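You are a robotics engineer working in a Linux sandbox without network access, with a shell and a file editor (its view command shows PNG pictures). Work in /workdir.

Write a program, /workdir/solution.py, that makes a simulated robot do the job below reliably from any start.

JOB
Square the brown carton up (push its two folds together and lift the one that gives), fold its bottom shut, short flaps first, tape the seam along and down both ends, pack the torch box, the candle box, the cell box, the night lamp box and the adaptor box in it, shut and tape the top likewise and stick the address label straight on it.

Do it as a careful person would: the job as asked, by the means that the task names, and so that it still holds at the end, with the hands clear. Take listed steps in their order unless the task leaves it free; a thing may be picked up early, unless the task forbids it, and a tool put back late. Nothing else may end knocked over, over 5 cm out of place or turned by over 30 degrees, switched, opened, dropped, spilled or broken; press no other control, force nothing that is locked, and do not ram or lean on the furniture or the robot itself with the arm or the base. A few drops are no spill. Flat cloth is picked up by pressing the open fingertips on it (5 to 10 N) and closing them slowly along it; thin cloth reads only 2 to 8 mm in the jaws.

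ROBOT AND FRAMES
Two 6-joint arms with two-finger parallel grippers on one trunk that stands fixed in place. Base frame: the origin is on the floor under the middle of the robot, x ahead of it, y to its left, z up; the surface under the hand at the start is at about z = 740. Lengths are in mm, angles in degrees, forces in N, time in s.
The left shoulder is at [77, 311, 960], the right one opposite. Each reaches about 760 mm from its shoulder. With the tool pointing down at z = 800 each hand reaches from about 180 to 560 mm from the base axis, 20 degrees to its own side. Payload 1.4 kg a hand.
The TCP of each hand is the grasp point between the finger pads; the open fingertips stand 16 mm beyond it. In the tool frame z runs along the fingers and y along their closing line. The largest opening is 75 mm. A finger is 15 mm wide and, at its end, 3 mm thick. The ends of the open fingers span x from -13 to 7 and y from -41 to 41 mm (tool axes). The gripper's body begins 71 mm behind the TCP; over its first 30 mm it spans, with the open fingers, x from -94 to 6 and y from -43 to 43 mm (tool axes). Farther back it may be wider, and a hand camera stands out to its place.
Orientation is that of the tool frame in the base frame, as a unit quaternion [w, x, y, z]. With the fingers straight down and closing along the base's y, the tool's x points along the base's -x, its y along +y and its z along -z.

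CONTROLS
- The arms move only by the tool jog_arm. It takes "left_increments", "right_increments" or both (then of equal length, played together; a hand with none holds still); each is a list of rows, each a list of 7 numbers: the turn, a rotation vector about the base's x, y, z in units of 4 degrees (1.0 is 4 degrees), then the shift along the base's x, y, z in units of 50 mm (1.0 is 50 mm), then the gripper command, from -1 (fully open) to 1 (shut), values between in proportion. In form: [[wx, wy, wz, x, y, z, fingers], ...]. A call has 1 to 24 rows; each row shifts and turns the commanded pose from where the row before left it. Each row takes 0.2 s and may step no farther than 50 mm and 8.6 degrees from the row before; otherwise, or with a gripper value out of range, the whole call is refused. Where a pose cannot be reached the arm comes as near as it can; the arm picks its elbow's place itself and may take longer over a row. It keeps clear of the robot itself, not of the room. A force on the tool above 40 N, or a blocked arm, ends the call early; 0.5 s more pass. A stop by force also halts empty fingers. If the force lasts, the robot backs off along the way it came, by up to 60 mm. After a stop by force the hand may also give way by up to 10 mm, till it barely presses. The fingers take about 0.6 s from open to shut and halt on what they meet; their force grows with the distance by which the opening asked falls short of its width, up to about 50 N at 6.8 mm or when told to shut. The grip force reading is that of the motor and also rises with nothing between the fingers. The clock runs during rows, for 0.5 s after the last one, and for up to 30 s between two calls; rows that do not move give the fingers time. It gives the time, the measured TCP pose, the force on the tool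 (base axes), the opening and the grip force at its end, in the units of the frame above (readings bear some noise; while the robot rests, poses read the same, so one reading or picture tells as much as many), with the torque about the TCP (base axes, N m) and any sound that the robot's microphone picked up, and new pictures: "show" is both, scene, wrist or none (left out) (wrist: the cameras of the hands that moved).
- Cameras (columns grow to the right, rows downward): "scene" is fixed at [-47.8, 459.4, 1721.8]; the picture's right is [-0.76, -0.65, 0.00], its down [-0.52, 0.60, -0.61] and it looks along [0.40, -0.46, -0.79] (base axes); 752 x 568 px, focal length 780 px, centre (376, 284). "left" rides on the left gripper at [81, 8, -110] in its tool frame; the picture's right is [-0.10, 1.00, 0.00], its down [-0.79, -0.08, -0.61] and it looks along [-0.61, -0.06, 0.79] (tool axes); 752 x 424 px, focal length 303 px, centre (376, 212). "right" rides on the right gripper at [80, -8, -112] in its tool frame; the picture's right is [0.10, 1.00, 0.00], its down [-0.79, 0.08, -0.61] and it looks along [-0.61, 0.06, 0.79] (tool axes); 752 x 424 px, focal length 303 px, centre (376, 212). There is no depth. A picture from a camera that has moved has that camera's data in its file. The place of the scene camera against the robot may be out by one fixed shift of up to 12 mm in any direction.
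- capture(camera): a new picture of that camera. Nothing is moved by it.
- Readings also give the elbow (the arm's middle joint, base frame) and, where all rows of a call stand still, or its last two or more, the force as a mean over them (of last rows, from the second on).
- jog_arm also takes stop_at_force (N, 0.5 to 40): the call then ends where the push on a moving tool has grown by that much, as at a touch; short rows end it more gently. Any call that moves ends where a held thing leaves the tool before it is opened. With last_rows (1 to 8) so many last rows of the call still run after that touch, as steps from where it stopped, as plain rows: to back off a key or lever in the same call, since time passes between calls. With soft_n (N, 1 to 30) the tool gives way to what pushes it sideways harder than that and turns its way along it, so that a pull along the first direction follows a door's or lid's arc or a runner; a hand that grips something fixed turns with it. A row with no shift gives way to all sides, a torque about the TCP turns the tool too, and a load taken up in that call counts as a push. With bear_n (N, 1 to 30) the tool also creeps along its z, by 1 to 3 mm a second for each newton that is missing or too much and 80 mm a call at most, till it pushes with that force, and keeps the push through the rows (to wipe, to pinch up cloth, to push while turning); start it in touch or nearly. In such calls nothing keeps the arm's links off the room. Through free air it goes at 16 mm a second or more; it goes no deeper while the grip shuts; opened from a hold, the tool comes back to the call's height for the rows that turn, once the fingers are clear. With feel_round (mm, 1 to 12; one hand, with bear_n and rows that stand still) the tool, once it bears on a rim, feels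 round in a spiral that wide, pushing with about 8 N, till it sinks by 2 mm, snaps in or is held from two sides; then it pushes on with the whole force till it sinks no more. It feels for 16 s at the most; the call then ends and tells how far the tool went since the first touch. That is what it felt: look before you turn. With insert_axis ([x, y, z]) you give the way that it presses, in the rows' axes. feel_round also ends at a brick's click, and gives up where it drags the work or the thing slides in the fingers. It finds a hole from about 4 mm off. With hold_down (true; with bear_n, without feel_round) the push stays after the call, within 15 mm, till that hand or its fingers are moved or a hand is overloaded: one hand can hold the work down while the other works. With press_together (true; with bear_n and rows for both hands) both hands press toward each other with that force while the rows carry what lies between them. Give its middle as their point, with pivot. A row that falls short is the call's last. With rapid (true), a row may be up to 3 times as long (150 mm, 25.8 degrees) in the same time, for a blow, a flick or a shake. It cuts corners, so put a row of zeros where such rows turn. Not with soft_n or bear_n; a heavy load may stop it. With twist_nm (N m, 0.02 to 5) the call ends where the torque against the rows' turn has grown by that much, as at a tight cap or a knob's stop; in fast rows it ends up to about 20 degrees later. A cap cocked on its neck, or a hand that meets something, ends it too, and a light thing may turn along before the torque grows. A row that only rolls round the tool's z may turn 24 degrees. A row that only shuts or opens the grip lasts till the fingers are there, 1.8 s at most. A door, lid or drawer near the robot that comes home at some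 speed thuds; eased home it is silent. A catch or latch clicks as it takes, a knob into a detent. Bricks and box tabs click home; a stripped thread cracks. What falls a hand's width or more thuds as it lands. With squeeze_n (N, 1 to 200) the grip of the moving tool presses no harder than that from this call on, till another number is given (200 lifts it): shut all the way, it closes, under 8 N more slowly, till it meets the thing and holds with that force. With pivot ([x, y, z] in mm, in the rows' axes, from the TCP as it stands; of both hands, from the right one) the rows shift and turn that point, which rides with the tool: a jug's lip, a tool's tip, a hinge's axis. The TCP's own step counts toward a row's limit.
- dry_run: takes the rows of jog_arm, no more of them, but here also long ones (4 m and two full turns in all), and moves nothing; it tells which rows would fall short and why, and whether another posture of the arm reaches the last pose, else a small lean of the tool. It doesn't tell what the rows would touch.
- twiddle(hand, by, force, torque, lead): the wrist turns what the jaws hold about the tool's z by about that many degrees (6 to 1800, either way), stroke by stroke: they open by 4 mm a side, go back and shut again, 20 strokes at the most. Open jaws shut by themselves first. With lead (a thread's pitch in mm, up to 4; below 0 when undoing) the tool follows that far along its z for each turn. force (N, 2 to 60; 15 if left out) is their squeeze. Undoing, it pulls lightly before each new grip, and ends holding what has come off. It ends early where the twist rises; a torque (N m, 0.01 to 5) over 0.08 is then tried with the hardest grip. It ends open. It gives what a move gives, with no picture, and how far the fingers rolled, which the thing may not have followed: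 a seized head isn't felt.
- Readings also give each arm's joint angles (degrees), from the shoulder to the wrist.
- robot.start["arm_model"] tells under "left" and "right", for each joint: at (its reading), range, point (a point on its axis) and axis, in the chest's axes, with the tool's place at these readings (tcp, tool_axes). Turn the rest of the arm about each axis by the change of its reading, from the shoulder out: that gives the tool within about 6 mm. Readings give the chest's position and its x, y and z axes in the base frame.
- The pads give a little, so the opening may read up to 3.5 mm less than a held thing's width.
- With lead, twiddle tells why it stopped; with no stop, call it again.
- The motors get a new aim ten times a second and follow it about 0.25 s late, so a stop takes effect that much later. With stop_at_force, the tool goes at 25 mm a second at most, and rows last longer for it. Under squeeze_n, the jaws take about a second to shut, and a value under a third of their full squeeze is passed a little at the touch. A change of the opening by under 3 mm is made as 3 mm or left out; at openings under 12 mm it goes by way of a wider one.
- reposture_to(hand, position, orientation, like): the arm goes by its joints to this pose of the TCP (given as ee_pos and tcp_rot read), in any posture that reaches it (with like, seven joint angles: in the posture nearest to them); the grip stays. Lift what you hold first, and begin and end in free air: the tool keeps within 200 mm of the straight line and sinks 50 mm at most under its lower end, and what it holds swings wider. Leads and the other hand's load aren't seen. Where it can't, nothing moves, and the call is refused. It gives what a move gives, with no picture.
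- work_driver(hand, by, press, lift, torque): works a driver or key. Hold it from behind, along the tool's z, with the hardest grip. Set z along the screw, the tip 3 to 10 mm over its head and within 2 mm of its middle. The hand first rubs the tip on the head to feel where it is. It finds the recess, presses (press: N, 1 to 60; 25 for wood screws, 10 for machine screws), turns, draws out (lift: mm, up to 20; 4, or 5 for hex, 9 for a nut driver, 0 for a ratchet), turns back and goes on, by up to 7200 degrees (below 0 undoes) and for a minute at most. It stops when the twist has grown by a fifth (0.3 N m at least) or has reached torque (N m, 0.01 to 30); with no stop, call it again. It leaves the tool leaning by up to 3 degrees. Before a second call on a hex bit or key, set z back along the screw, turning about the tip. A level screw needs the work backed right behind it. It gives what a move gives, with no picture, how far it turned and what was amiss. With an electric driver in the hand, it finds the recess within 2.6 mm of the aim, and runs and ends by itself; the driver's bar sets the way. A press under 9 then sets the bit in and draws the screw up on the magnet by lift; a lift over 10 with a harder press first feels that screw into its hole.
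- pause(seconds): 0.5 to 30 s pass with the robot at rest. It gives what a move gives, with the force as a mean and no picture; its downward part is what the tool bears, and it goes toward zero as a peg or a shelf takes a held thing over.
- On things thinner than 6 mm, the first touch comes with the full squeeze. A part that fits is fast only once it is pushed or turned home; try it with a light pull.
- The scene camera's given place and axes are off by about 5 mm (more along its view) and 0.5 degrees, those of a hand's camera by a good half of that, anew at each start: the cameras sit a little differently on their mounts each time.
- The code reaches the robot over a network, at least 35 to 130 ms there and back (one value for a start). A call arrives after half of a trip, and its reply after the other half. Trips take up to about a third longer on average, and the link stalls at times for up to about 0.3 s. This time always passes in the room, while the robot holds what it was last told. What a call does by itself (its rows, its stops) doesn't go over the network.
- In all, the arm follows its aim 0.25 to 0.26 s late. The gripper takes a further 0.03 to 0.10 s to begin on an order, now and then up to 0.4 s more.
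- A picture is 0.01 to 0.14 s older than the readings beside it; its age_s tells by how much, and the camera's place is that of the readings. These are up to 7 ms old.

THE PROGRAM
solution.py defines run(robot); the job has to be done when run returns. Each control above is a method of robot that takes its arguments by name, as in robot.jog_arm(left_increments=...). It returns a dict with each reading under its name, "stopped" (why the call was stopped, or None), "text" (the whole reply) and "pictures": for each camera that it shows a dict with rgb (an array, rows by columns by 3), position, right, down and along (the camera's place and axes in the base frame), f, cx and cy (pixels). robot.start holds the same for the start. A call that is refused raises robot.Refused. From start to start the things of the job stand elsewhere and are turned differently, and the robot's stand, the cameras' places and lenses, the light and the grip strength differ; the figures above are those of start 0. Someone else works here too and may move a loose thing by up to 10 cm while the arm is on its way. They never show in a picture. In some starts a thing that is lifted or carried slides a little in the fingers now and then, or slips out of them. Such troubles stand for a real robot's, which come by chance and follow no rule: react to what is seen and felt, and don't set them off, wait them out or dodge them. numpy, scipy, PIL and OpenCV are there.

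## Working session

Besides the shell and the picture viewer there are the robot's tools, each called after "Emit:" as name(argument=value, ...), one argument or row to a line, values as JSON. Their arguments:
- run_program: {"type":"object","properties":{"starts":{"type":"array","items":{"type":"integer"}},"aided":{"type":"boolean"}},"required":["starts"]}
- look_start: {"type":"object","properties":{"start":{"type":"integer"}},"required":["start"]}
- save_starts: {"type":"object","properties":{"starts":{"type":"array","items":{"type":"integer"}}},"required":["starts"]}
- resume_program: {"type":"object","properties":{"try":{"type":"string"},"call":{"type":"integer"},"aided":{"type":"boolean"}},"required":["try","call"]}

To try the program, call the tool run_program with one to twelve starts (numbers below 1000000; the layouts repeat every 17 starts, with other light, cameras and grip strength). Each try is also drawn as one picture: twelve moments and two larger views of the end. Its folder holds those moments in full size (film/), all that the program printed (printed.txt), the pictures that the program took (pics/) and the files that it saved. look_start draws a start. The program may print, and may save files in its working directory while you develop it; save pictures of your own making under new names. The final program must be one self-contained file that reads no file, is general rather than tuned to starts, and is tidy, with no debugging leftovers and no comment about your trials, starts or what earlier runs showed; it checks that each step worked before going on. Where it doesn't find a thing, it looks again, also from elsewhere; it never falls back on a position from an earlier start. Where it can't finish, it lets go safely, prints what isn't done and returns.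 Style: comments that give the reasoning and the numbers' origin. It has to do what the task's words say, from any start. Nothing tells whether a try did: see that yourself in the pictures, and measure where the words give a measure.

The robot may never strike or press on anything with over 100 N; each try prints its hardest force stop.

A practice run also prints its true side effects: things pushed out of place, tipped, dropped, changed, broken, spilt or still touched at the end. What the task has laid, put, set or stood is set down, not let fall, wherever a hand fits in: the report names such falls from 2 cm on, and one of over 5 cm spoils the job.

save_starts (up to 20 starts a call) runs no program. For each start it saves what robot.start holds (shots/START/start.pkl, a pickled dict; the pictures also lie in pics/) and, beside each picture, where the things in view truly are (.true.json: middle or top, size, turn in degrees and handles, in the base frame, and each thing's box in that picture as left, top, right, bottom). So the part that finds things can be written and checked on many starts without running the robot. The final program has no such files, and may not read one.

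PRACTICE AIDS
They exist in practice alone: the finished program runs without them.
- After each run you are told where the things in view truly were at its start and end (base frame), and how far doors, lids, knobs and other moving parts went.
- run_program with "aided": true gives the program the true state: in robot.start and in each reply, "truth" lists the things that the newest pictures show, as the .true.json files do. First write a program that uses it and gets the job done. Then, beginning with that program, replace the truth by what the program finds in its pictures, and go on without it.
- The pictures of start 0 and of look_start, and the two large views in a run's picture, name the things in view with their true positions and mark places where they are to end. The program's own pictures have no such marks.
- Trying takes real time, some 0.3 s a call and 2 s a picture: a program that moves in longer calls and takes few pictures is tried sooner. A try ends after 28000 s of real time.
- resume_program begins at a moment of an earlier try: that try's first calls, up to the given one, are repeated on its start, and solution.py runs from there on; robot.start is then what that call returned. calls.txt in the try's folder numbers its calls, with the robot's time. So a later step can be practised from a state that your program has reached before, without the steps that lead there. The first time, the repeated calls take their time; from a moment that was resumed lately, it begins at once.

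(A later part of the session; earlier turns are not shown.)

```bash
cd /workdir && cat src/h_carton.py
```

```text
# ---------------------------------------------------------------------------------------------
# Squaring the carton up. It lies flat on one long wall. The hands push its two folds together,
# and the right one lifts its fold as that gives. Dead flat, the folds are in line and only jam;
# so it is first opened a little with the left hand on the ledge that shows of the lower layer.
# A row is the left hand's (lean, tilt, place) and the right one's (pitch, place).
# ---------------------------------------------------------------------------------------------

LEDGE = -(DEPTH / 2 + FLAP)     # where the lower long flap ends, 4 mm beyond the short one on it
CAGE = 29.5, 51.0               # how far from the fold the fingertips lie on its two walls
AJAR = 7.0                      # from this angle on, the folds give to a push
CRACKED = 36.0                  # any wider, and the upper layer meets the hand on the ledge
WALL_STOP = 135.0               # creases spring back by a third, so from here to square
# 20 N let the table's friction take the other hand's push. The tips' sloping end would slide off
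# the ledge without a push ahead.
PINNING = vec(4, 0, -20)
SQUARING_BOUNDS = {False: ((17, -35, -20, -10, -42), (24, 15, 35, 45, 20)),     # flat
                   True: ((-15, -25, 0, -10, -42), (45, 25, 0, 45, 20))}        # ajar


def pin(bed, row, ahead, height):
    attitude = bed @ ry(-row[..., 0]) @ rx(row[..., 1]) @ rz(-90) @ DOWN
    return touching(attitude, place(bed, vec(LEDGE + ahead, row[..., 2], height)), DOWNWARD)


def chock(bed, row, angle, out=0, height=0):
    """Shut fingertips on the table, against the lower fold. They lean away as its wall rises."""
    attitude = bed @ rx(-max(0, angle - 58)) @ ry(-row[..., 0]) @ rz(row[..., 1]) @ DOWN
    return touching(attitude, place(bed, vec(row[..., 4], LENGTH / 2 + 9 + out, height)), DOWNWARD)


def cage_width(angle):
    """The fingers open with the fold; held still, they would wedge on it."""
    return min(norm(vec(CAGE[1] - CAGE[0] * cos(max(angle, 55)), CAGE[0] * sin(max(angle, 55)))), FULL_OPENING)


def cage(bed, row, angle, out=0):
    """The lower finger lies on the rising wall, the upper one on the wall that it lifts."""
    pitch, along, steep = row[..., 3], row[..., 4], max(angle, 55)
    lean = atan2(CAGE[0] * sin(steep), CAGE[1] - CAGE[0] * cos(steep))
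    point = vec(along, CAGE[0] * cos(steep) - LENGTH / 2 - (WIDTH + out) * cos(angle),
                max(0, 2 * CARD + (WIDTH + out) * sin(angle) - CAGE[0] * sin(steep)))
    spot = vec(10 * np.tanh(pitch / 5) - 3, -cage_width(angle) / 2, TIP)
    return bed @ shift(point) @ rx(lean) @ ry(-pitch) @ DOWN @ shift(-spot), spot


def crowding(bot, balls):
    """The risk for a carton that takes up these balls. A box only costs the work of moving it."""
    return nearness(gaps(balls, bot.blocks("carton", *BOXES) + BODY).min(-1), 4) + sum(
        0.15 * above(-gaps(balls, bot.things[name].blocks()).min(-1), -12, 6) for name in BOXES if name in bot.things)


def make_room(bot, balls):
    for name in BOXES:
        if name in bot.things and gaps(balls, bot.things[name].blocks()).min() < 3:
            move_box(bot, name, balls)


def sweep(carton):
    """Balls that fill what the carton takes up while it is squared, in the frame of its bed."""
    return np.vstack([fill(carton.lying(np.eye(4), angle).blocks(), spacing)
                      for angle, spacing in ((2, 60), (45, 250), (90, 250), (WALL_STOP, 250))]
                     + [vec(np.linspace(LEDGE, -LEDGE, 7), LENGTH / 2 + 25, 35, 15)])    # the leaning wall's foot


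def squaring_risk(bot, bed, start, rows):
    others, ajar = bot.blocks("carton"), start > AJAR
    best, play = ((0, 0, 0, 0, -15), (25, 25, 1, 20, 25)) if ajar else ((17, 0, 20, 0, -35), (2, 15, 20, 20, 20))
    total = 0.02 * (((rows[:, :5] - best) / play) ** 2).sum(-1)
    for angle in (start, 50, 100, WALL_STOP) if ajar else (start, 25):
        tools, openings = {"right": cage(bed, rows, angle, 22 * (angle == start))[0]}, {"left": 0, "right": cage_width(angle)}
        if angle <= 100:
            tools["left"] = (chock(bed, rows, angle) if ajar else pin(bed, rows, -12 * (angle == start), CARD))[0]
        walls = [(bed @ pose, half) for pose, half in bot.things["carton"].lying(np.eye(4), angle).blocks()]
        pushes = {"left": (PINNING / (1 + (ajar or angle == start)), vec(0, 0, TIP))}
        total = total + 0.7 * bot.risk(tools, openings, others, walls, alone=angle > 100, pushes=pushes)
    # Afterwards a hand has to get at the flaps, between them and the robot's deck.
    total = total + (not ajar) * nearness(place(bed, (LEDGE, 0, 0))[..., 0] - 242, 10)
    return total + nearness(bot.table_margin(place_all(bed, vec(LEDGE - 12, (-20, 40), 0))), 5)


def slide_carton(bot, goal):
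    """Draw the flat carton over the table with the fingertips of both hands pressed on it."""
    carton, others = bot.things["carton"], bot.blocks("carton")
    bed = carton.bed()

    def touches(rows, share):
        found = {}
        for hand, row in zip(HANDS, np.split(rows, 2, -1)):
            frame = between(bed, goal, share) @ shift(row[..., 0], -WIDTH / 2 - 120 * MIRROR[hand], 3 * CARD)
            found[hand] = touching(frame @ rz(row[..., 1]) @ ry(-row[..., 2]) @ DOWN, origin(frame), DOWNWARD, 40)
        return found

    def tools(rows, share, height=0):
        return {hand: raised(height) @ pose for hand, (pose, _) in touches(rows, share).items()}

    def risk(rows):
        return (sum(bot.risk(tools(rows, share), 40, others) for share in (0, 1))
                + 0.03 * ((rows / ((50, 200, 20) * 2)) ** 2).sum(-1))

    rows = choose(risk, (-40, -110, -10) * 2, (90, 110, 35) * 2, "slide the carton", 500, 9)
    for hand, tool in tools(rows, 0, 30).items():
        bot.travel(hand, tool, opening=40)
    ways = {hand: unit(origin(tools(rows, 1)[hand] - tools(rows, 0)[hand])) for hand in HANDS}
    for share, force in ((0, 0), (0, 8), (0.5, 8), (1, 8), (1, 3)):
        drag = 0.4 * (share > 0)    # the friction of card on the table
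        bot.move(tools(rows, share), {hand: (force * (DOWNWARD + drag * ways[hand]), spot)
                                      for hand, (_, spot) in touches(rows, share).items()}, 60)
    bot.move(tools(rows, 1, 40), speed=150)
    bot.things["carton"] = carton.lying(goal, carton.corner)


def look_at_lying(bot):
    carton = bot.things["carton"]
    guesses = [carton.lying(carton.bed(), angle) for angle in (2, 20, 40, 60, 85)]
    return bot.look("carton", HANDS, carton_freedom(15, 0, 0), guesses)


def plan_squaring(bot):
    """The hands' row for the carton where it lies, after sliding it if they have no room there."""
    for bearable in (0.5, 0.9, 1.5, None):
        carton = look_at_lying(bot)
        bed, (low, high) = carton.bed(), SQUARING_BOUNDS[carton.corner > AJAR]

        def beds(rows):
            return bed @ shift(rows[..., 5], rows[..., 6], 0) @ rz(rows[..., 7])

        def risk(rows):
            return (squaring_risk(bot, beds(rows), 2, rows) + 0.05 * norm(rows[:, 5:] / (60, 60, 15))
                    + crowding(bot, move_balls(beds(rows), sweep(carton))))

        here = partial(squaring_risk, bot, bed, carton.corner)
        if carton.corner > AJAR:
            break
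        stay = not bearable or least(here, low, high)[0] + crowding(bot, move_balls(bed, sweep(carton))) < bearable
        goal = bed if stay else beds(choose(risk, low + (-140, -140, -30), high + (140, 140, 30), "square up", 600, 10))
        # Boxes are easier to get at now than when the carton stands next to them.
        make_room(bot, np.vstack([move_balls(goal, sweep(carton)), work_place(bot, Carton(np.eye(4)))[1]]))
        if stay:
            break
        slide_carton(bot, goal)
    return choose(here, low, high, "square up")


def pin_ledge(bot, bed, row):
    """Feel for the table, slide in until the upper layer stops the fingertips, and go down.
    How far down they get tells what they are on. Gives how far ahead they are."""
    def feel(ahead, force):
        pose, spot = pin(bed, row, ahead, 0)
        bot.move({"left": pose}, {"left": (rotate(bed, force), spot)}, 40)
        return place(inverse(bed) @ bot.arm["left"].pose, spot) - (LEDGE, 0, 0)

    bot.settle({"left": pin(bed, row, -12, 8)[0]}, 2.5)
    table, height, edge = feel(-12, (0, 0, -8))[2], 7.0, 0.0
    for _ in range(3):
        bot.move({"left": pin(bed, row, edge - 10, table + height + 3)[0]}, speed=40)
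        bot.settle({"left": pin(bed, row, edge - 8, table + height)[0]}, 1.0)
        bot.move({"left": pin(bed, row, edge + 3, table + height)[0]}, speed=20)
        log("  slid", place(inverse(bed) @ bot.arm["left"].pose, pin(bed, row, 0, 0)[1]))  # DEBUG
        reached, _, level = feel(edge + 5, (0.7, 0, -8)) - (0, 0, table)
        log("  pin", table, height, reached, level); peek(bot, "left")  # DEBUG
        if 1.4 < level < 5.2:
            return reached
        bot.move({"left": pin(bed, row, reached, table + 14)[0]}, speed=40)
        height, edge = (height - 2.5, edge) if level > CARD else (height + 2, reached + 5)
    raise Trouble("the lower layer could not be pinned")


def raise_fold(bot, row, angles, inward, left_hand=None):
    """Lift the caged fold through these angles, while the left hand does what `left_hand` gives
    for each: a pose and a push. False if the fold has slipped from the fingers."""
    carton = bot.things["carton"]
    bed = carton.bed()
    for angle in angles:
        pose, spot = cage(bed, row, angle)
        bot.arm["right"].opening = cage_width(angle - 5)
        # 2.5 N along the arc bend the creases; the push down the wall keeps the fold in the fingers.
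        poses, pushes = {"right": pose}, {"right": (rotate(bed @ rx(-angle), (0, inward(angle), 2.5)), spot)}
        if left_hand:
            poses["left"], pushes["left"] = left_hand(angle)
        done = bot.move(poses, pushes, 50)
        bot.things["carton"] = carton.lying(bed, angle)
        astray = rotate(inverse(bed @ rx(-angle)), place(bot.arm["right"].pose, spot) - place(pose, spot))
        log("  ", round(angle), astray.round(), bot.arm["right"].width); angle == angles[-1] and peek(bot)  # DEBUG
        if astray[1] > 18 or not done:
            return False
    return True


def meet_fold(bot, row, push):
    carton = bot.things["carton"]
    bed = carton.bed()
    bot.fingers("right", cage_width(carton.corner), squeeze=14, rows=1)     # so that the fold can open them
    bot.move({"right": raised(6) @ cage(bed, row, carton.corner, 22)[0]})
    for out in (20, 0):
        pose, spot = cage(bed, row, carton.corner, out)
        bot.move({"right": pose}, {"right": (rotate(bed, push * (1, out == 0, 1)), spot)}, 50)


def leave_fold(bot, row, kept):
    """Let the walls spring back to the share of their angle that they keep, and take the hand off."""
    carton = bot.things["carton"]
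    bed, rest = carton.bed(), kept * carton.corner
    bot.move({"right": [cage(bed, row, angle, 6)[0] for angle in np.linspace(carton.corner, rest - 4, 5)[1:]]
              + [raised(up) @ cage(bed, row, rest - 4, out)[0] for out, up in ((25, 0), (42, 3), (48, 25))]})
    bot.things["carton"] = carton.lying(bed, rest)


def crack_open(bot, row):
    bed = bot.things["carton"].bed()
    ahead = pin_ledge(bot, bed, row)
    pose, spot = pin(bed, row, ahead, CARD)
    bot.move({"left": pose}, {"left": (rotate(bed, PINNING), spot)}, 60)
    meet_fold(bot, row, vec(0, 3.5, -3))    # along the table, for the fold is only 5 mm off it
    if raise_fold(bot, row, (13, 25, CRACKED), lambda angle: 2.5):
        bot.wait(5)
    leave_fold(bot, row, 0.38)
    bot.move({"left": [pin(bed, row, ahead - 2, 8)[0], pin(bed, row, -15, 16)[0], pin(bed, row, -22, 70)[0]]})


def push_open(bot, row):
    bed, start = bot.things["carton"].bed(), bot.things["carton"].corner

    def inward(angle):
        """At first the push has to point below the other fold, or the carton only tips. Once the
        wall is upright, it presses the carton on the table and frees the left hand."""
        return np.interp(angle, (25, 45, 75, 100, 112, WALL_STOP), (9, 6, 6, 12, 9, 3.5))

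    def chocking(angle):
        pose, spot = chock(bed, row, angle)
        return pose, (rotate(bed, (0, -0.6 * inward(angle) * cos(angle), -10)), spot)

    bot.settle({"left": chock(bed, row, start, 0, 6)[0]}, 2)
    bot.press("left", chock(bed, row, start), 10)
    meet_fold(bot, row, vec(0, 4, 0))
    steps = np.linspace(start, 100, int(abs(100 - start) / 13) + 2)[1:]
    upright = raise_fold(bot, row, steps, inward, chocking)
    angle = bot.things["carton"].corner
    bot.move({"left": [chock(bed, row, angle, 6, 8)[0], chock(bed, row, angle, 25, 50)[0]]})
    bot.rest("left")
    if upright and raise_fold(bot, row, (112, 124, WALL_STOP), inward):
        bot.wait(8)
    leave_fold(bot, row, 0.68 if upright else 0.5)


def square_up(bot, attempt):
    for _ in range(3):
        row = plan_squaring(bot)
        bed, start = bot.things["carton"].bed(), bot.things["carton"].corner
        bot.travel("right", raised(45) @ cage(bed, row, start, 24)[0], opening=cage_width(start))
        bot.travel("left", (chock(bed, row, start, 8, 45) if start > AJAR else pin(bed, row, -18, 30))[0], opening=0)
        (push_open if start > AJAR else crack_open)(bot, row)
        if bot.things["carton"].corner > 70 and look_at_lying(bot).corner > 80:
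            return
    raise Trouble("the carton does not stay square")


# ---------------------------------------------------------------------------------------------
# Moving and turning the squared carton.
# ---------------------------------------------------------------------------------------------


def grounded(carton, pose):
    """The pose, raised or lowered until the carton just touches the table."""
    return raised(TABLE - corners(carton.but(pose=pose).blocks())[..., 2].min(-1)) @ pose


def carry_carton(bot, level, goals):
    """Pinch one of the flaps at this end and set the carton down at one of the goals."""
    carton, others = bot.things["carton"], bot.blocks("carton")
    shape = carton.but(pose=np.eye(4))
    rim = fill(shape.blocks(), 110)

    def way(goal, row, share):
        lift = row[..., 3] * min(1, 8 * share, 8 - 8 * share)
        return raised(lift) @ grounded(carton, between(carton.pose, goal, share))

    def pinch(side, row, out=0, slant=0):
        return (shape.flap(side, level) @ shift(CARD / 2, row[..., 0], FLAP - 10) @ ry(slant) @ rx(row[..., 1])
                @ rz(90 + 180 * np.round(row[..., 2])) @ raised(out) @ DOWN)

    def risk(hand, side, goal, rows):
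        total = 0.02 * ((rows / (100, 60, 100, 50, 15)) ** 2).sum(-1)
        for share, out in ((0, 42), (0, 0), (0.2, 0), (0.45, 0), (0.7, 0), (1, 0), (1, 42)):
            at = carton.but(pose=way(goal, rows, share))
            tool = at.pose @ pinch(side, rows, out, rows[:, 4] * (share == 0))
            total = total + 0.5 * bot.risk({hand: tool}, 36 * (share in (0, 1)), others + at.blocks([(side, level)]),
                                           [at.panel(side, level)], alone=True)
            if 0 < share < 1:
                total = total + nearness(gaps(move_balls(at.pose, rim), others + BODY).min(-1), 5)
        return total

    bounds = (-65, -70, 0, 14, 0), (65, 70, 1, 100, 22)
    heights = np.array([origin(carton.flap(side, level))[2] for side in range(4)])
    options = [(hand, side, goal) for hand in HANDS for goal in goals
               for side in np.flatnonzero(heights > heights.max() - 20)]
    hand, side, goal = min(options, key=lambda option: least(partial(risk, *option), *bounds, 120, 3)[0])
    row = choose(partial(risk, hand, side, goal), *bounds, "carry the carton")
    log("  by", hand, side)  # DEBUG
    bot.rest(OTHER[hand])
    bot.travel(hand, carton.pose @ pinch(side, row, 45, row[4]), opening=45)
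    bot.settle({hand: carton.pose @ pinch(side, row, 0, row[4])}, 3)
    if bot.fingers(hand, 0) < 0.5:
        raise Trouble("the flap was missed")
    try:
        bot.move({hand: [way(goal, row, share) @ pinch(side, row) for share in np.linspace(0.2, 0.88, 7)]}, speed=120)
        bot.move({hand: raised(8) @ way(goal, row, 1) @ pinch(side, row)}, learn=0.9)
        bot.move({hand: raised(-2) @ way(goal, row, 1) @ pinch(side, row)}, speed=40)
    finally:
        carton.pose = grounded(carton, bot.arm[hand].pose @ inverse(pinch(side, row)))
    bot.fingers(hand, 36)
    carton.pose = grounded(carton, goal)
    bot.move({hand: carton.pose @ pinch(side, row, 50)}, speed=150)


def tip_over(bot):
    """Lay the carton on its far wall. A finger of each hand presses on a long wall; between these
    two points the carton swings as they lift its near end over the far one."""
    carton, others = bot.things["carton"], bot.blocks("carton")
    start, foot = carton.pose, shift(LENGTH / 2, 0, LEDGE)

    def way(angle, lift=0):
        return raised(lift) @ start @ shift(-TIP_BACK * min(angle / 65, 1), 0, 0) @ foot @ ry(angle) @ inverse(foot)

    def touch(hand, row, angle, lift=0, out=0):
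        side, flipped = -MIRROR[hand], np.round(row[..., 3])
        spot = vec(0, side * (1 - 2 * flipped) * FULL_OPENING / 2, TIP)     # the outer finger's pad
        attitude = (shift(-origin(start)) @ start @ ry(row[..., 0] + row[..., 2] * angle / 90)
                    @ rx(-side * row[..., 1]) @ rz(180 * flipped) @ DOWN)
        point = place(way(angle, lift), (20 - LENGTH / 2, side * (WIDTH / 2 + CARD + out), 15))
        return shift(point) @ attitude @ shift(-spot), spot

    def risk(rows):
        total = 0.1 * ((rows[:, [1, 5]] / 30) ** 2 + (rows[:, [2, 6]] / 90 - 1) ** 2).mean(-1)
        for angle in (0, 45, 90):
            tools = {hand: touch(hand, r, angle, 0, 12)[0] for hand, r in zip(HANDS, np.split(rows, 2, -1))}
            total = total + 0.5 * bot.risk(tools, FULL_OPENING, others + carton.but(pose=way(angle)).blocks())
        return total

    rows = choose(risk, (-80, 10, 0, 0) * 2, (0, 45, 90, 1) * 2, "turn the carton over", 900, 14)
    rows = dict(zip(HANDS, np.split(rows, 2)))

    def poses(*steps):
        return {hand: [touch(hand, row, *step)[0] for step in steps] for hand, row in rows.items()}

    bot.rest("right")
    for hand, (pose,) in poses((0, 30, 20)).items():
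        bot.travel(hand, pose, opening=FULL_OPENING)
    bot.settle({hand: pose for hand, (pose,) in poses((0, 0, 10)).items()}, 2.5)
    # The pads bear the carton's 1.1 N at a squeeze of 4 N; under more the soft wrists buckle.
    for steps, borne, speed in (([(0, 0)], 0, 40), ([(10, 0), (20, 0)], 0.3, 40),
                                ([(35, 5), (50, 10), (65, 10)], 0.5, 80), ([(75, 0), (90, -3)], 0, 50)):
        bot.move(poses(*steps), {hand: (rotate(start, (0, 4 * MIRROR[hand], borne)), touch(hand, row, 0)[1])
                                 for hand, row in rows.items()}, speed)
    bot.move(poses((90, 0, 15), (90, 15, 28)))
    bot.things["carton"] = carton.but(pose=way(90))
    if bot.look("carton", HANDS, carton_freedom(3, 2), [carton]).pose[2, 2] > 0.5:
        raise Trouble("the carton did not tip over")


def turn_over(bot, attempt):
    if bot.look("carton", HANDS, carton_freedom(3, 2)).pose[2, 2] > 0.5:
        tip_over(bot)
    carton = bot.things["carton"]
    upright = Carton(np.eye(4), 180 - carton.corner)
    upright.flaps[LOWER] = 90
    if carton.pose[2, 2] > -0.5:
        carry_carton(bot, LOWER, [cleared_place(bot, upright) @ ry(180)])
    bot.things["carton"] = upright.but(pose=carton.pose @ ry(180))
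    bot.look("carton", HANDS, carton_freedom(3))


def stand_up(bot, attempt):
    """Stand the tube, bottom up, where the tape gun can be run over it."""
    if attempt:
        bot.look("carton", HANDS, carton_freedom())
    goal = cleared_place(bot, bot.things["carton"].but(pose=np.eye(4)))
    carry_carton(bot, UPPER, [goal, goal @ rz(180)])
    carton = bot.look("carton", HANDS, carton_freedom())
    if carton.pose[0, 0] < 0:       # the tube is the same after half a turn
        carton.pose, carton.flaps = carton.pose @ rz(180), np.roll(carton.flaps, 2, 1)


# ---------------------------------------------------------------------------------------------
# Folding flaps. A crease that is held for some seconds keeps 0.6 of its bend. A long flap jams
# on a short one that stands up by more than a few degrees.
# ---------------------------------------------------------------------------------------------

KEPT, OVERFOLD, SHUT = 0.58, 150.0, 89.0


class Pusher:
    """A hand that folds one flap to the angle `last`. Its fingers straddle the flap and the outer
    one pushes with its pad: on the slippery back of a finger, the tube would slide and fold flat.
    Above the flap they shut, and roll so that the palm fits between the other flaps. A row is the
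    hand's lean, tilt and roll, each at first and at last, and its place along the flap. A first
    roll below 0 means the other finger."""

    def __init__(self, hand, carton, side, last, row):
        self.hand, self.carton, self.side, self.last, self.row = hand, carton, side, last, row
        self.first, self.force = carton.flaps[UPPER, side], 4.0

    def flap(self, angle):
        return self.carton.flap(self.side, UPPER, angle)

    def opening(self, angle):
        return 34 * (angle <= 60)

    def touch(self, angle, out=0):
        row, flap, share = self.row, self.flap(angle), max(angle, 0) / self.last
        lean, tilt = (row[..., i] + (row[..., i + 1] - row[..., i]) * share for i in (0, 2))
        finger = np.sign(row[..., 4])
        roll = 78 * finger + row[..., 4] + row[..., 5] * np.interp(angle, (60, min(self.last, 115)), (0, 1))
        attitude = self.carton.wall(self.side) @ ry(lean) @ rx(tilt) @ rz(roll) @ DOWN
        # Near the flap's edge the push is light; later the tips keep further from slipping off it.
        lever = np.interp(angle, (0, 50, 80, 150), (62, 60, 54, 48))
        pose, spot = touching(attitude, place(flap, vec(CARD + out, row[..., 6], lever)), -flap[:3, 0])
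        inward = vec(0, finger * self.opening(angle) / 2, 0)
        return pose @ shift(inward), spot - inward


def plan_pushers(bot, carton, sides, lasts, places=(0, 0), further=lambda pushers: 0):
    """A pusher for each hand, for two opposite flaps."""
    others, folding = bot.blocks("carton"), [(side, UPPER) for side in sides]

    def pushers(rows):
        return [Pusher(hand, carton, *job) for hand, *job in zip(HANDS, sides, lasts, np.split(rows, 2, -1))]

    def risk(rows):
        both = pushers(rows)
        total = further(both) + 0.03 * ((rows / ((40, 90, 20, 40, 90, 120, 900) * 2)) ** 2).sum(-1)
        for stage in (-90, 60, 74, 105, 180)[:4 + (max(lasts) > 105)]:
            angles = np.clip(stage, [p.first for p in both], lasts)
            now, openings = carton.folded(sides, angles), {p.hand: p.opening(a) for p, a in zip(both, angles)}
            tools = {p.hand: p.touch(angle, 12 * (stage < 0))[0] for p, angle in zip(both, angles)}
            pushes = {p.hand: (-6 * now.flap(p.side)[:3, 0], vec(0, 0, TIP)) for p in both if stage > 0}
            total = total + bot.risk(tools, openings, others + now.blocks(folding), [now.panel(*f) for f in folding],
                                     pushes=pushes)
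            for p in both:      # only the very tips are to touch, and the inner one not at all
                tool, flap = tools[p.hand], now.flap(p.side)
                fingers = hand_balls(openings[p.hand])[:FINGER_COUNT]
                shanks = move_balls(tool, fingers[fingers[:, 2] < -10])
                total = total + nearness(gaps(shanks, [now.panel(p.side, UPPER)]).min(-1), 2)
                if not openings[p.hand]:
                    total = total + nearness(-tool[..., :3, 2] @ flap[:3, 0] - 0.1, 0.05)
                if stage == 74:     # the inner finger comes in over the flap's edge
                    total = total + nearness(np.sign(p.row[:, 4]) * (tool[..., :3, 1] @ flap[:3, 0]) + 0.05, 0.05)
        return total

    low, high = ([value for at in places for value in (*bounds, at + play)]
                 for bounds, play in (((-5, -25, -40, -40, -24, -100), -3), ((28, 50, 40, 40, 24, 100), 3)))
    return pushers(choose(risk, low, high, "fold the flaps", 900, 14))


def meet_flaps(bot, pushers):
    for p in pushers:
        bot.travel(p.hand, raised(35) @ p.touch(p.first, 12)[0], opening=p.opening(p.first))
    bot.move({p.hand: p.touch(p.first, 12)[0] for p in pushers}, learn=0.9)
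    bot.settle({p.hand: p.touch(p.first, 2)[0] for p in pushers}, 2.5)


def push_flaps(bot, pushers, angles, weight=2.0):
    """Fold in steps, pushing harder where a flap trails. While the push is still level, a little
    `weight` on the flaps keeps the light carton from sliding."""
    for angle in [a for a in angles if a > min(p.first for p in pushers)]:
        touches = {p.hand: p.touch(angle) for p in pushers}
        down = np.interp(angle, (20, 50), (weight, 0))
        for p in pushers:
            bot.arm[p.hand].opening = p.opening(angle)
        bot.move({hand: pose for hand, (pose, _) in touches.items()},
                 {p.hand: (rotate(p.flap(angle), (-p.force, 0, -down)), touches[p.hand][1]) for p in pushers}, 60)
        for p in pushers:
            pose, spot = touches[p.hand]
            behind = rotate(inverse(p.flap(angle)), place(bot.arm[p.hand].pose, spot) - place(pose, spot))
            p.force = np.clip(p.force + 0.3 * behind[0], 2, 10)     # a hand gives by 0.3 N a mm
            bot.things["carton"].flaps[UPPER, p.side] = angle
            p.behind = behind  # DEBUG
        log("   ", angle, *[a for p in pushers for a in (p.hand[0], p.behind.round(), p.force)]); 18 < angle < 45 and peek(bot)  # DEBUG
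    peek(bot)  # DEBUG


def leave_flaps(bot, pushers, rest):
    """Let the flaps spring back against the fingertips, and lift these off."""
    bot.move({p.hand: [p.touch((p.last + rest) / 2, 3)[0], p.touch(rest, 3)[0], raised(35) @ p.touch(rest, 15)[0]]
              for p in pushers}, speed=100)
    bot.things["carton"].flaps[UPPER, [p.side for p in pushers]] = rest


def fold_bottom(bot, attempt):
    """Each pair of flaps is folded from both sides at once, so that the pushes cancel."""
    carton = bot.look("carton", HANDS, carton_freedom(flaps=15)) if attempt else bot.things["carton"]
    for sides, angles, enough in (((NEAR, FAR), (6, 20, 40, 60, 80, 100, 120, 135, OVERFOLD + 3 * attempt), 80),
                                  ((LEFT, RIGHT), (4, 12, 25, 42, 60, 72, 82, SHUT), 38)):
        if carton.flaps[UPPER, list(sides)].min() < enough:
            pushers = plan_pushers(bot, carton, sides, [angles[-1]] * 2)
            bot.rest("right")
            meet_flaps(bot, pushers)
            push_flaps(bot, pushers, angles + angles[-1:])
            bot.wait(7 + 5 * attempt)
            leave_flaps(bot, pushers, KEPT * angles[-1])
            carton = bot.look("carton", HANDS, carton_freedom(flaps=15), [carton.folded(sides, 0.7 * enough)])
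            if carton.flaps[UPPER, list(sides)].min() < enough:
                raise Trouble("a bottom flap sprang open again")


def fold_top(bot, attempt):
    """The boxes lie under the far flap, so it can't be creased hard enough to stay down. The right
    hand holds it until the left long flap lies on it. 25 N on a flap also hold the carton still."""
    carton = bot.look("carton", HANDS, carton_freedom(3, 15))
    long = plan_pushers(bot, carton.folded((NEAR, FAR), 90), (LEFT, RIGHT), (SHUT, SHUT), (-12, 10))

    def holding(short):
        held = {"right": short[1].touch(98)[0]}
        return sum(bot.risk({"left": long[0].touch(angle, out)[0], **held}, {"left": long[0].opening(angle), "right": 0}, [])
                   + bot.risk(held, 0, [carton.folded([LEFT], angle).panel(LEFT, UPPER)], alone=True)
                   for angle, out in ((0, 12), (60, 0), (SHUT, 0))) / 2

    short = plan_pushers(bot, carton, (NEAR, FAR), (OVERFOLD, 98), (20, -20), holding)
    bot.rest("right")
    meet_flaps(bot, short)
    push_flaps(bot, short, (6, 20, 40, 60, 80, 96), 1)
    for force in (12, 25):
        bot.press("right", short[1].touch(100), force)
    push_flaps(bot, short[:1], (112, 128, 140, OVERFOLD))
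    bot.wait(6)
    leave_flaps(bot, short[:1], KEPT * OVERFOLD)
    meet_flaps(bot, long[:1])
    push_flaps(bot, long[:1], (4, 12, 25, 38, 50, 60, 74, 86), 0.5)
    for force in (11, 22):
        bot.press("left", long[0].touch(90), force)
    leave_flaps(bot, short[1:], 86)
    meet_flaps(bot, long[1:])
    push_flaps(bot, long[1:], (4, 12, 25, 38, 50, 60, 74, SHUT), 0.5)
    bot.wait(6)
    leave_flaps(bot, long, KEPT * SHUT)
    if bot.look("carton", HANDS, carton_freedom(3, 15)).flaps[UPPER].min() < 38:
        raise Trouble("a top flap sprang open again")
```

```bash
cd /workdir && cat src/c_motion.py src/e_plan.py
```

```text
# ---------------------------------------------------------------------------------------------
# Moving. The joints are soft, so the command leads them: by their give under the force that is
# wanted, by their friction, and by whatever lag the last reading still showed.
# ---------------------------------------------------------------------------------------------

FRICTION = vec(0.15, 0.5, 0.35, 0.25, 0.25, 0.25)   # degrees by which a moving joint trails
ROW_TIME, ROW_SHIFT, ROW_TURN, ROWS = 0.2, 48.0, 8.3, 24
NO_PUSH = (vec(0, 0, 0), vec(0, 0, 0))


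class Trouble(Exception):
    """A step has not worked."""


class Arm(Linkage):
    """What is known about one arm. Readings and commands are those of the `ideal` linkage."""

    def __init__(self, hand):
        super().__init__(hand)
        self.ideal = Linkage(hand)
        self.offset = np.zeros(6)       # true joint angles less their readings
        self.reading = self.command = None
        self.opening = self.width = FULL_OPENING
        self.force = np.zeros(3)
        self.lag = np.zeros(6)
        self.sense = np.zeros(6)        # the way in which each joint last moved
        self.push = NO_PUSH             # (force in base axes, point in the tool frame)
        self.weight = NO_PUSH           # likewise, to bear what is carried
        self.holds = self.held = None   # the name of what is carried, and that thing

    @property
    def q(self):
        return self.ideal.joints(self.reading)[0] + self.offset

    @property
    def pose(self):
        return self.tool_pose(self.q)

    @property
    def load(self):
        return None if self.held is None else fill(self.held.blocks(), 45)

    def spare(self, q):
        return np.minimum(super().spare(q), super().spare(q - self.offset))

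    def lead(self, q, push):
        return sum(self.give(q, *load) for load in (push, self.weight) if load is not NO_PUSH) - self.offset

    def commands(self, path, push):
        """The joint commands that take the arm through the joint angles of `path`."""
        out, before = [self.ideal.joints(self.command)[0]], self.q
        for q in path:
            self.sense = np.where(np.abs(q - before) > 0.15, np.sign(q - before), self.sense)
            out.append(np.clip(q + self.lead(q, push) + self.lag + FRICTION * self.sense,
                               JOINT_LOW + [0, 0, 2, 0, 0, 0], JOINT_HIGH))
            before = q
        self.push = push
        return np.array(out)

    def lag_now(self):
        return (self.ideal.joints(self.command)[0] - self.q - self.lead(self.q, self.push)
                - FRICTION * self.sense)


class Motion:
    """Both arms, moved along paths of joint angles."""

    def __init__(self, robot):
        self.robot, self.heard = robot, ""
        self.arm = {hand: Arm(hand) for hand in HANDS}
        self.read(robot.start)
        for hand, arm in self.arm.items():
            arm.opening = arm.width
            self.anchor(hand)

    def read(self, reply):
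        self.reply = reply
        self.heard += "".join(line for line in reply["text"].splitlines() if "heard" in line)
        for hand, arm in self.arm.items():
            arm.reading = shift(reply[hand + "_ee_pos"])
            arm.reading[:3, :3] = Rotation.from_quat(np.roll(reply[hand + "_tcp_rot"], -1)).as_matrix()
            arm.width, arm.force = reply[hand + "_width"], vec(*reply[hand + "_contact_force"])

    def send(self, poses, **options):
        """Command these poses, one a row. False if the robot would not go all the way."""
        rows = {}
        for hand, way in poses.items():
            arm, way = self.arm[hand], np.concatenate([[self.arm[hand].command], way])
            turns = rotation_vector(way[1:] @ inverse(way[:-1])) / 4
            fingers = np.full((len(turns), 1), np.clip(1 - 2 * arm.opening / FULL_OPENING, -1, 1))
            rows[hand] = np.hstack([turns, np.diff(origin(way), axis=0) / 50, fingers]).tolist()
            arm.command = way[-1]
        for first in range(0, len(turns), ROWS):
            part = {hand + "_increments": r[first:first + ROWS] for hand, r in rows.items()}
            self.read(self.robot.jog_arm(**part, **options))
            stopped = self.reply["stopped"]
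            if stopped or "out of reach" in self.reply["text"]:
                for hand in poses:
                    self.anchor(hand)
                if stopped:
                    raise Trouble(str(stopped))
                return False
        return True

    def anchor(self, hand):
        """After a call has ended early the command is unknown; this sets it to the reading."""
        arm, reply = self.arm[hand], self.reply
        arm.command, arm.lag, arm.push = arm.reading, np.zeros(6), NO_PUSH
        try:
            self.read(self.robot.reposture_to(
                hand=hand, position=list(reply[hand + "_ee_pos"]),
                orientation=list(reply[hand + "_tcp_rot"]), like=list(reply[hand + "_joint angles"])))
        except self.robot.Refused:
            arm.command = arm.ideal.tool_pose(arm.q - arm.offset + arm.give(arm.q, -arm.force, (0, 0, 0)))

    def follow(self, paths, pushes=None, speed=80.0, learn=0.0):
        """Take the arms through equally long paths of joint angles, ending with the given pushes.

        `learn` is the share of the remaining error that later commands make up for."""
        knots = {h: self.arm[h].commands(path, (pushes or {}).get(h, NO_PUSH))
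                 for h, path in paths.items()}
        count = len(next(iter(knots.values())))

        def poses_at(times):
            return {h: self.arm[h].ideal.tool_pose(vec(*[np.interp(times, range(count), j) for j in k.T]))
                    for h, k in knots.items()}

        fine = np.linspace(0, count - 1, 24 * count)
        step = min(ROW_SHIFT, speed * ROW_TIME)
        turn = min(ROW_TURN, step / 3)      # a degree swings the wrist by about 3 mm
        lengths = np.max([np.maximum(norm(np.diff(origin(p), axis=0)) / step,
                                     norm(rotation_vector(p[1:] @ inverse(p[:-1]))) / turn)
                          for p in poses_at(fine).values()], 0)
        along = np.r_[0, np.cumsum(lengths + 1e-9)]
        # Fast moves begin and end with shorter rows, so that the soft wrist does not swing.
        ramp = [0.3, 0.65] if speed > 100 and along[-1] > 1 else []
        sizes = np.cumsum(ramp + [1] * int(np.ceil(along[-1] - 2 * sum(ramp))) + ramp[::-1])
        done = self.send(poses_at(np.interp(sizes / sizes[-1] * along[-1], along, fine)))
        for hand in paths if done else ():
            arm = self.arm[hand]
            arm.lag = arm.lag + learn * (arm.lag_now() - arm.lag)
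        return done

    def move(self, poses, pushes=None, speed=80.0, learn=0.0):
        """The same for one tool pose, or a list of them, for each hand."""
        paths = {h: self.arm[h].joints(np.reshape(p, (-1, 4, 4)))[0] for h, p in poses.items()}
        return self.follow(paths, pushes, speed, learn)

    def settle(self, poses, within=1.5, speed=80.0):
        """Go to poses in free air and correct until the fingertips are there."""
        for _ in range(4):
            self.move(poses, speed=speed, learn=0.9)
            if all(norm(origin(self.arm[h].pose) - origin(p)) < within for h, p in poses.items()):
                break

    def relax(self, *hands):
        """Forget the lag that was learnt under a load."""
        for hand in hands:
            self.arm[hand].lag = np.zeros(6)

    def fingers(self, hand, opening, squeeze=200, rows=3):
        """Open or shut one hand at rest; gives the width that it then reads."""
        arm = self.arm[hand]
        arm.opening = opening
        self.send({hand: [arm.command] * rows}, squeeze_n=squeeze)
        return arm.width

    def wait(self, seconds):
        self.read(self.robot.pause(seconds=seconds))


# ---------------------------------------------------------------------------------------------
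# Planning. A step fixes where the fingertips go; how the hand leans and rolls there is searched
# for. Every near miss adds to a risk, which reaches 1 where something would touch.
# ---------------------------------------------------------------------------------------------

MOST_RISK = 4.0
DOWNWARD = vec(0, 0, -1)
FINGER_COUNT = 2 * len(FINGER)
HAND_COUNT = FINGER_COUNT + len(PALM)
UPPER_ARM = slice(HAND_COUNT, HAND_COUNT + len(ARM[0][1]))
ARM_COUNT = HAND_COUNT + sum(len(balls) for _, balls in ARM)


def nearness(gap, scale):
    return np.exp(np.minimum(-np.asarray(gap, float) / scale, 200))


def sparse(balls):
    """Fewer balls for the fingers, enough to keep two arms apart."""
    return np.concatenate([balls[..., :FINGER_COUNT:3, :], balls[..., FINGER_COUNT:, :]], -2)


def near(blocks, balls):
    """Those of the blocks that any of the balls may come close to."""
    low, high = (f(balls[..., :3].reshape(-1, 3), 0) for f in (np.min, np.max))
    return [(pose, half) for pose, half in blocks
            if pose.ndim > 2 or norm(origin(pose) - np.clip(origin(pose), low, high)) < norm(half) + 70]


def least(risk, low, high, samples=300, rounds=7):
    """The least risk that is found between the bounds, and its row of numbers."""
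    row, merit = search(lambda rows: -np.log(risk(rows) + 1e-6), low, high, samples, rounds)
    return np.exp(-merit), row


def choose(risk, low, high, what, samples=300, rounds=7):
    """The least risky row of numbers between the bounds. A poor one is searched for again."""
    found = []
    for effort in (1, 2, 3):
        found.append(least(risk, low, high, samples * effort, rounds * effort))
        value, row = min(found, key=lambda pair: pair[0])
        if value < 0.5 * effort:
            break
    if value > 0.4 or what not in ("move the arm", "look"): log("  plan", what, row, "risk %.2f" % value)  # DEBUG
    if value > 0.4: explain(risk, row)  # DEBUG
    if value > MOST_RISK:
        raise Trouble("no room to " + what)
    return row


def touching(attitude, point, way, opening=0):
    """The pose of this attitude in which the fingertips, coming along `way`, touch the point;
    and where they do, in the tool frame."""
    attitude = shift(-origin(attitude)) @ attitude
    balls = hand_balls(opening)[[0, 2, 5, len(FINGER), len(FINGER) + 2, len(FINGER) + 5]]
    ahead = rotate(inverse(attitude), way)
    share = np.exp(ahead @ balls[:, :3].T + balls[:, 3])
    mean = share / share.sum(-1, keepdims=True) @ balls
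    spot = mean[..., :3] + mean[..., 3:] * ahead
    return shift(point) @ attitude @ shift(-spot), spot


def raised(height):
    return shift(0, 0, height)


def between(start, end, share):
    """The pose that lies this share of the way from one pose to another."""
    turn = twist(np.r_[0, 0, 0, share * rotation_vector(end @ inverse(start))])
    return shift(origin(start) + share * (origin(end) - origin(start))) @ turn @ shift(-origin(start)) @ start


class Planner(Motion):
    """Motion that keeps clear of the things on the table."""

    def __init__(self, robot):
        super().__init__(robot)
        self.things = {}
        self.picked_from = self.gun_home = None

    def blocks(self, *without):
        return [b for name, thing in self.things.items() if name not in without for b in thing.blocks()]

    def balls(self, hand):
        arm = self.arm[hand]
        return arm.balls(arm.q, arm.width, arm.load)

    def arm_risk(self, balls, blocks, touched=()):
        """The risk for one arm among blocks. Only the fingers may meet those that are `touched`."""
        gap, body = gaps(balls, near(blocks, balls)), gaps(balls[..., FINGER_COUNT:, :], BODY)
        body[..., UPPER_ARM.start - FINGER_COUNT:UPPER_ARM.stop - FINGER_COUNT] = 100
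        gap[..., FINGER_COUNT:] = np.minimum(gap[..., FINGER_COUNT:], body)
        rest = balls[..., FINGER_COUNT:ARM_COUNT, :]
        rest = np.minimum(gaps(rest, touched), rest[..., 2] - rest[..., 3] - TABLE)
        gap[..., FINGER_COUNT:ARM_COUNT] = np.minimum(gap[..., FINGER_COUNT:ARM_COUNT], rest)
        # The scales grow with the error in where each part truly is.
        parts = np.split(gap, [FINGER_COUNT, HAND_COUNT, ARM_COUNT], -1)
        return sum(nearness(p.min(-1), scale) for p, scale in zip(parts, (2, 4, 7, 5)) if p.size)

    def refusal(self, joints, opening, pushes={}, alone=False):
        """The risk that the robot won't go there. It judges the commands, not the true poses."""
        total, balls = 0, []
        for hand, arm in self.arm.items():
            if hand in joints:
                q = joints[hand] + arm.lead(joints[hand], pushes.get(hand, NO_PUSH))
                balls.append(sparse(np.delete(arm.ideal.balls(q, opening[hand]), UPPER_ARM, -2)))
                total = total + nearness(gaps(balls[-1], BODY).min(-1) - 8, 3) + nearness(arm.ideal.spare(q), 2)
            elif not alone:
                balls.append(sparse(arm.ideal.balls(arm.ideal.joints(arm.command)[0], arm.opening)))
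        return total if alone else total + nearness(gap_between(*balls), 4)

    def risk(self, tools, opening, blocks, touched=(), load={}, alone=False, margin=0, pushes={}):
        """The risk with the hands at these poses. A hand that isn't named stays, unless `alone`."""
        opening = opening if isinstance(opening, dict) else dict.fromkeys(tools, opening)
        total, joints, balls = 0, {}, {}
        for hand, tool in tools.items():
            joints[hand], spare = self.arm[hand].joints(tool)
            balls[hand] = self.arm[hand].balls(joints[hand], opening[hand], load.get(hand)) + (0, 0, 0, margin)
            total = total + nearness(spare - 3, 3) + self.arm_risk(balls[hand], blocks, touched)
        if not alone:
            pair = [sparse(balls[h] if h in balls else self.balls(h)) for h in HANDS]
            total = total + nearness(gap_between(*pair), 5)
        return total + self.refusal(joints, opening, pushes, alone)

    def way_to(self, hand, end):
        """Joint angles that lead to `end`: on a straight line, or bulging round what is between."""
        arm, blocks, other = self.arm[hand], self.blocks(), sparse(self.balls(OTHER[hand]))
        start, opening, load = arm.q, max(arm.width, arm.opening), arm.load
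        ends = arm.balls(np.array([start, end]), opening, load)
        count = int(np.clip(norm(ends[1] - ends[0]).max() / 25, 9, 24))
        share = (1 - cos(np.linspace(0, 180, count + 1)))[:, None] / 2

        def way(bulge):
            hump = np.sqrt(sin(180 * share))
            return start + (end - start) * share + hump * (bulge[..., None, :6] + bulge[..., None, 6:] * (2 * share - 1))

        def room(balls):
            return np.minimum(gaps(balls, near(blocks, balls)), balls[..., 2] - balls[..., 3] - TABLE)

        def risk(bulge):
            q = way(bulge)[..., 1:-1, :]
            balls = arm.balls(q, opening, load)
            # A fast arm strays by 2 cm. Near an end, where it is slow, it only has to gain room.
            wanted = np.min([np.minimum(room(at) - 6 + 0.2 * norm(balls - at), 24) for at in ends], 0)
            risks = (nearness((room(balls) - wanted).min(-1), 2.5) + self.arm_risk(balls, [])
                     + nearness(gap_between(sparse(balls), other) - min(apart - 10, 25), 4)
                     + self.refusal({hand: q}, {hand: opening}))
            return 0.5 * risks.max(-1) + 0.1 * ((bulge / most) ** 2).sum(-1)

        apart, most = gap_between(sparse(ends), other).min(), np.tile(vec(35, 45, 45, 60, 45, 60), 2)
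        if risk(0 * most) < 0.15:
            return way(0 * most)[1:]
        # Cubes make the search try small bulges most.
        row = choose(lambda rows: risk(rows**3 * most), -np.ones(12), np.ones(12), "move the arm", 150, 5)
        return way(row**3 * most)[1:]

    def travel(self, hand, goal, speed=240.0, opening=None):
        """Go to a pose through free air."""
        arm = self.arm[hand]
        arm.opening = arm.opening if opening is None else opening
        for _ in range(3):
            self.relax(hand)
            done = self.follow({hand: self.way_to(hand, arm.joints(goal)[0])}, speed=speed, learn=0.7)
            if done or norm(origin(arm.pose) - origin(goal)) < 20:
                return
        raise Trouble("the arm was stopped on its way")

    def take(self, hand, name, weight=NO_PUSH):
        """From now on the thing rides with the hand; `arm.held` has its pose in the tool frame."""
        arm, thing = self.arm[hand], self.things.pop(name)
        self.picked_from = thing.pose
        arm.holds, arm.held, arm.weight = name, thing.but(pose=inverse(arm.pose) @ thing.pose), weight

    def release(self, hand, opening=FULL_OPENING):
        arm = self.arm[hand]
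        self.things[arm.holds] = arm.held.but(pose=arm.pose @ arm.held.pose)
        arm.holds, arm.held, arm.weight = None, None, NO_PUSH
        self.fingers(hand, opening)

    def press(self, hand, touch, force, speed=60.0):
        """Bear down with the fingertips; `touch` is what `touching` gives."""
        self.move({hand: touch[0]}, {hand: (vec(0, 0, -force), touch[1])}, speed)
```

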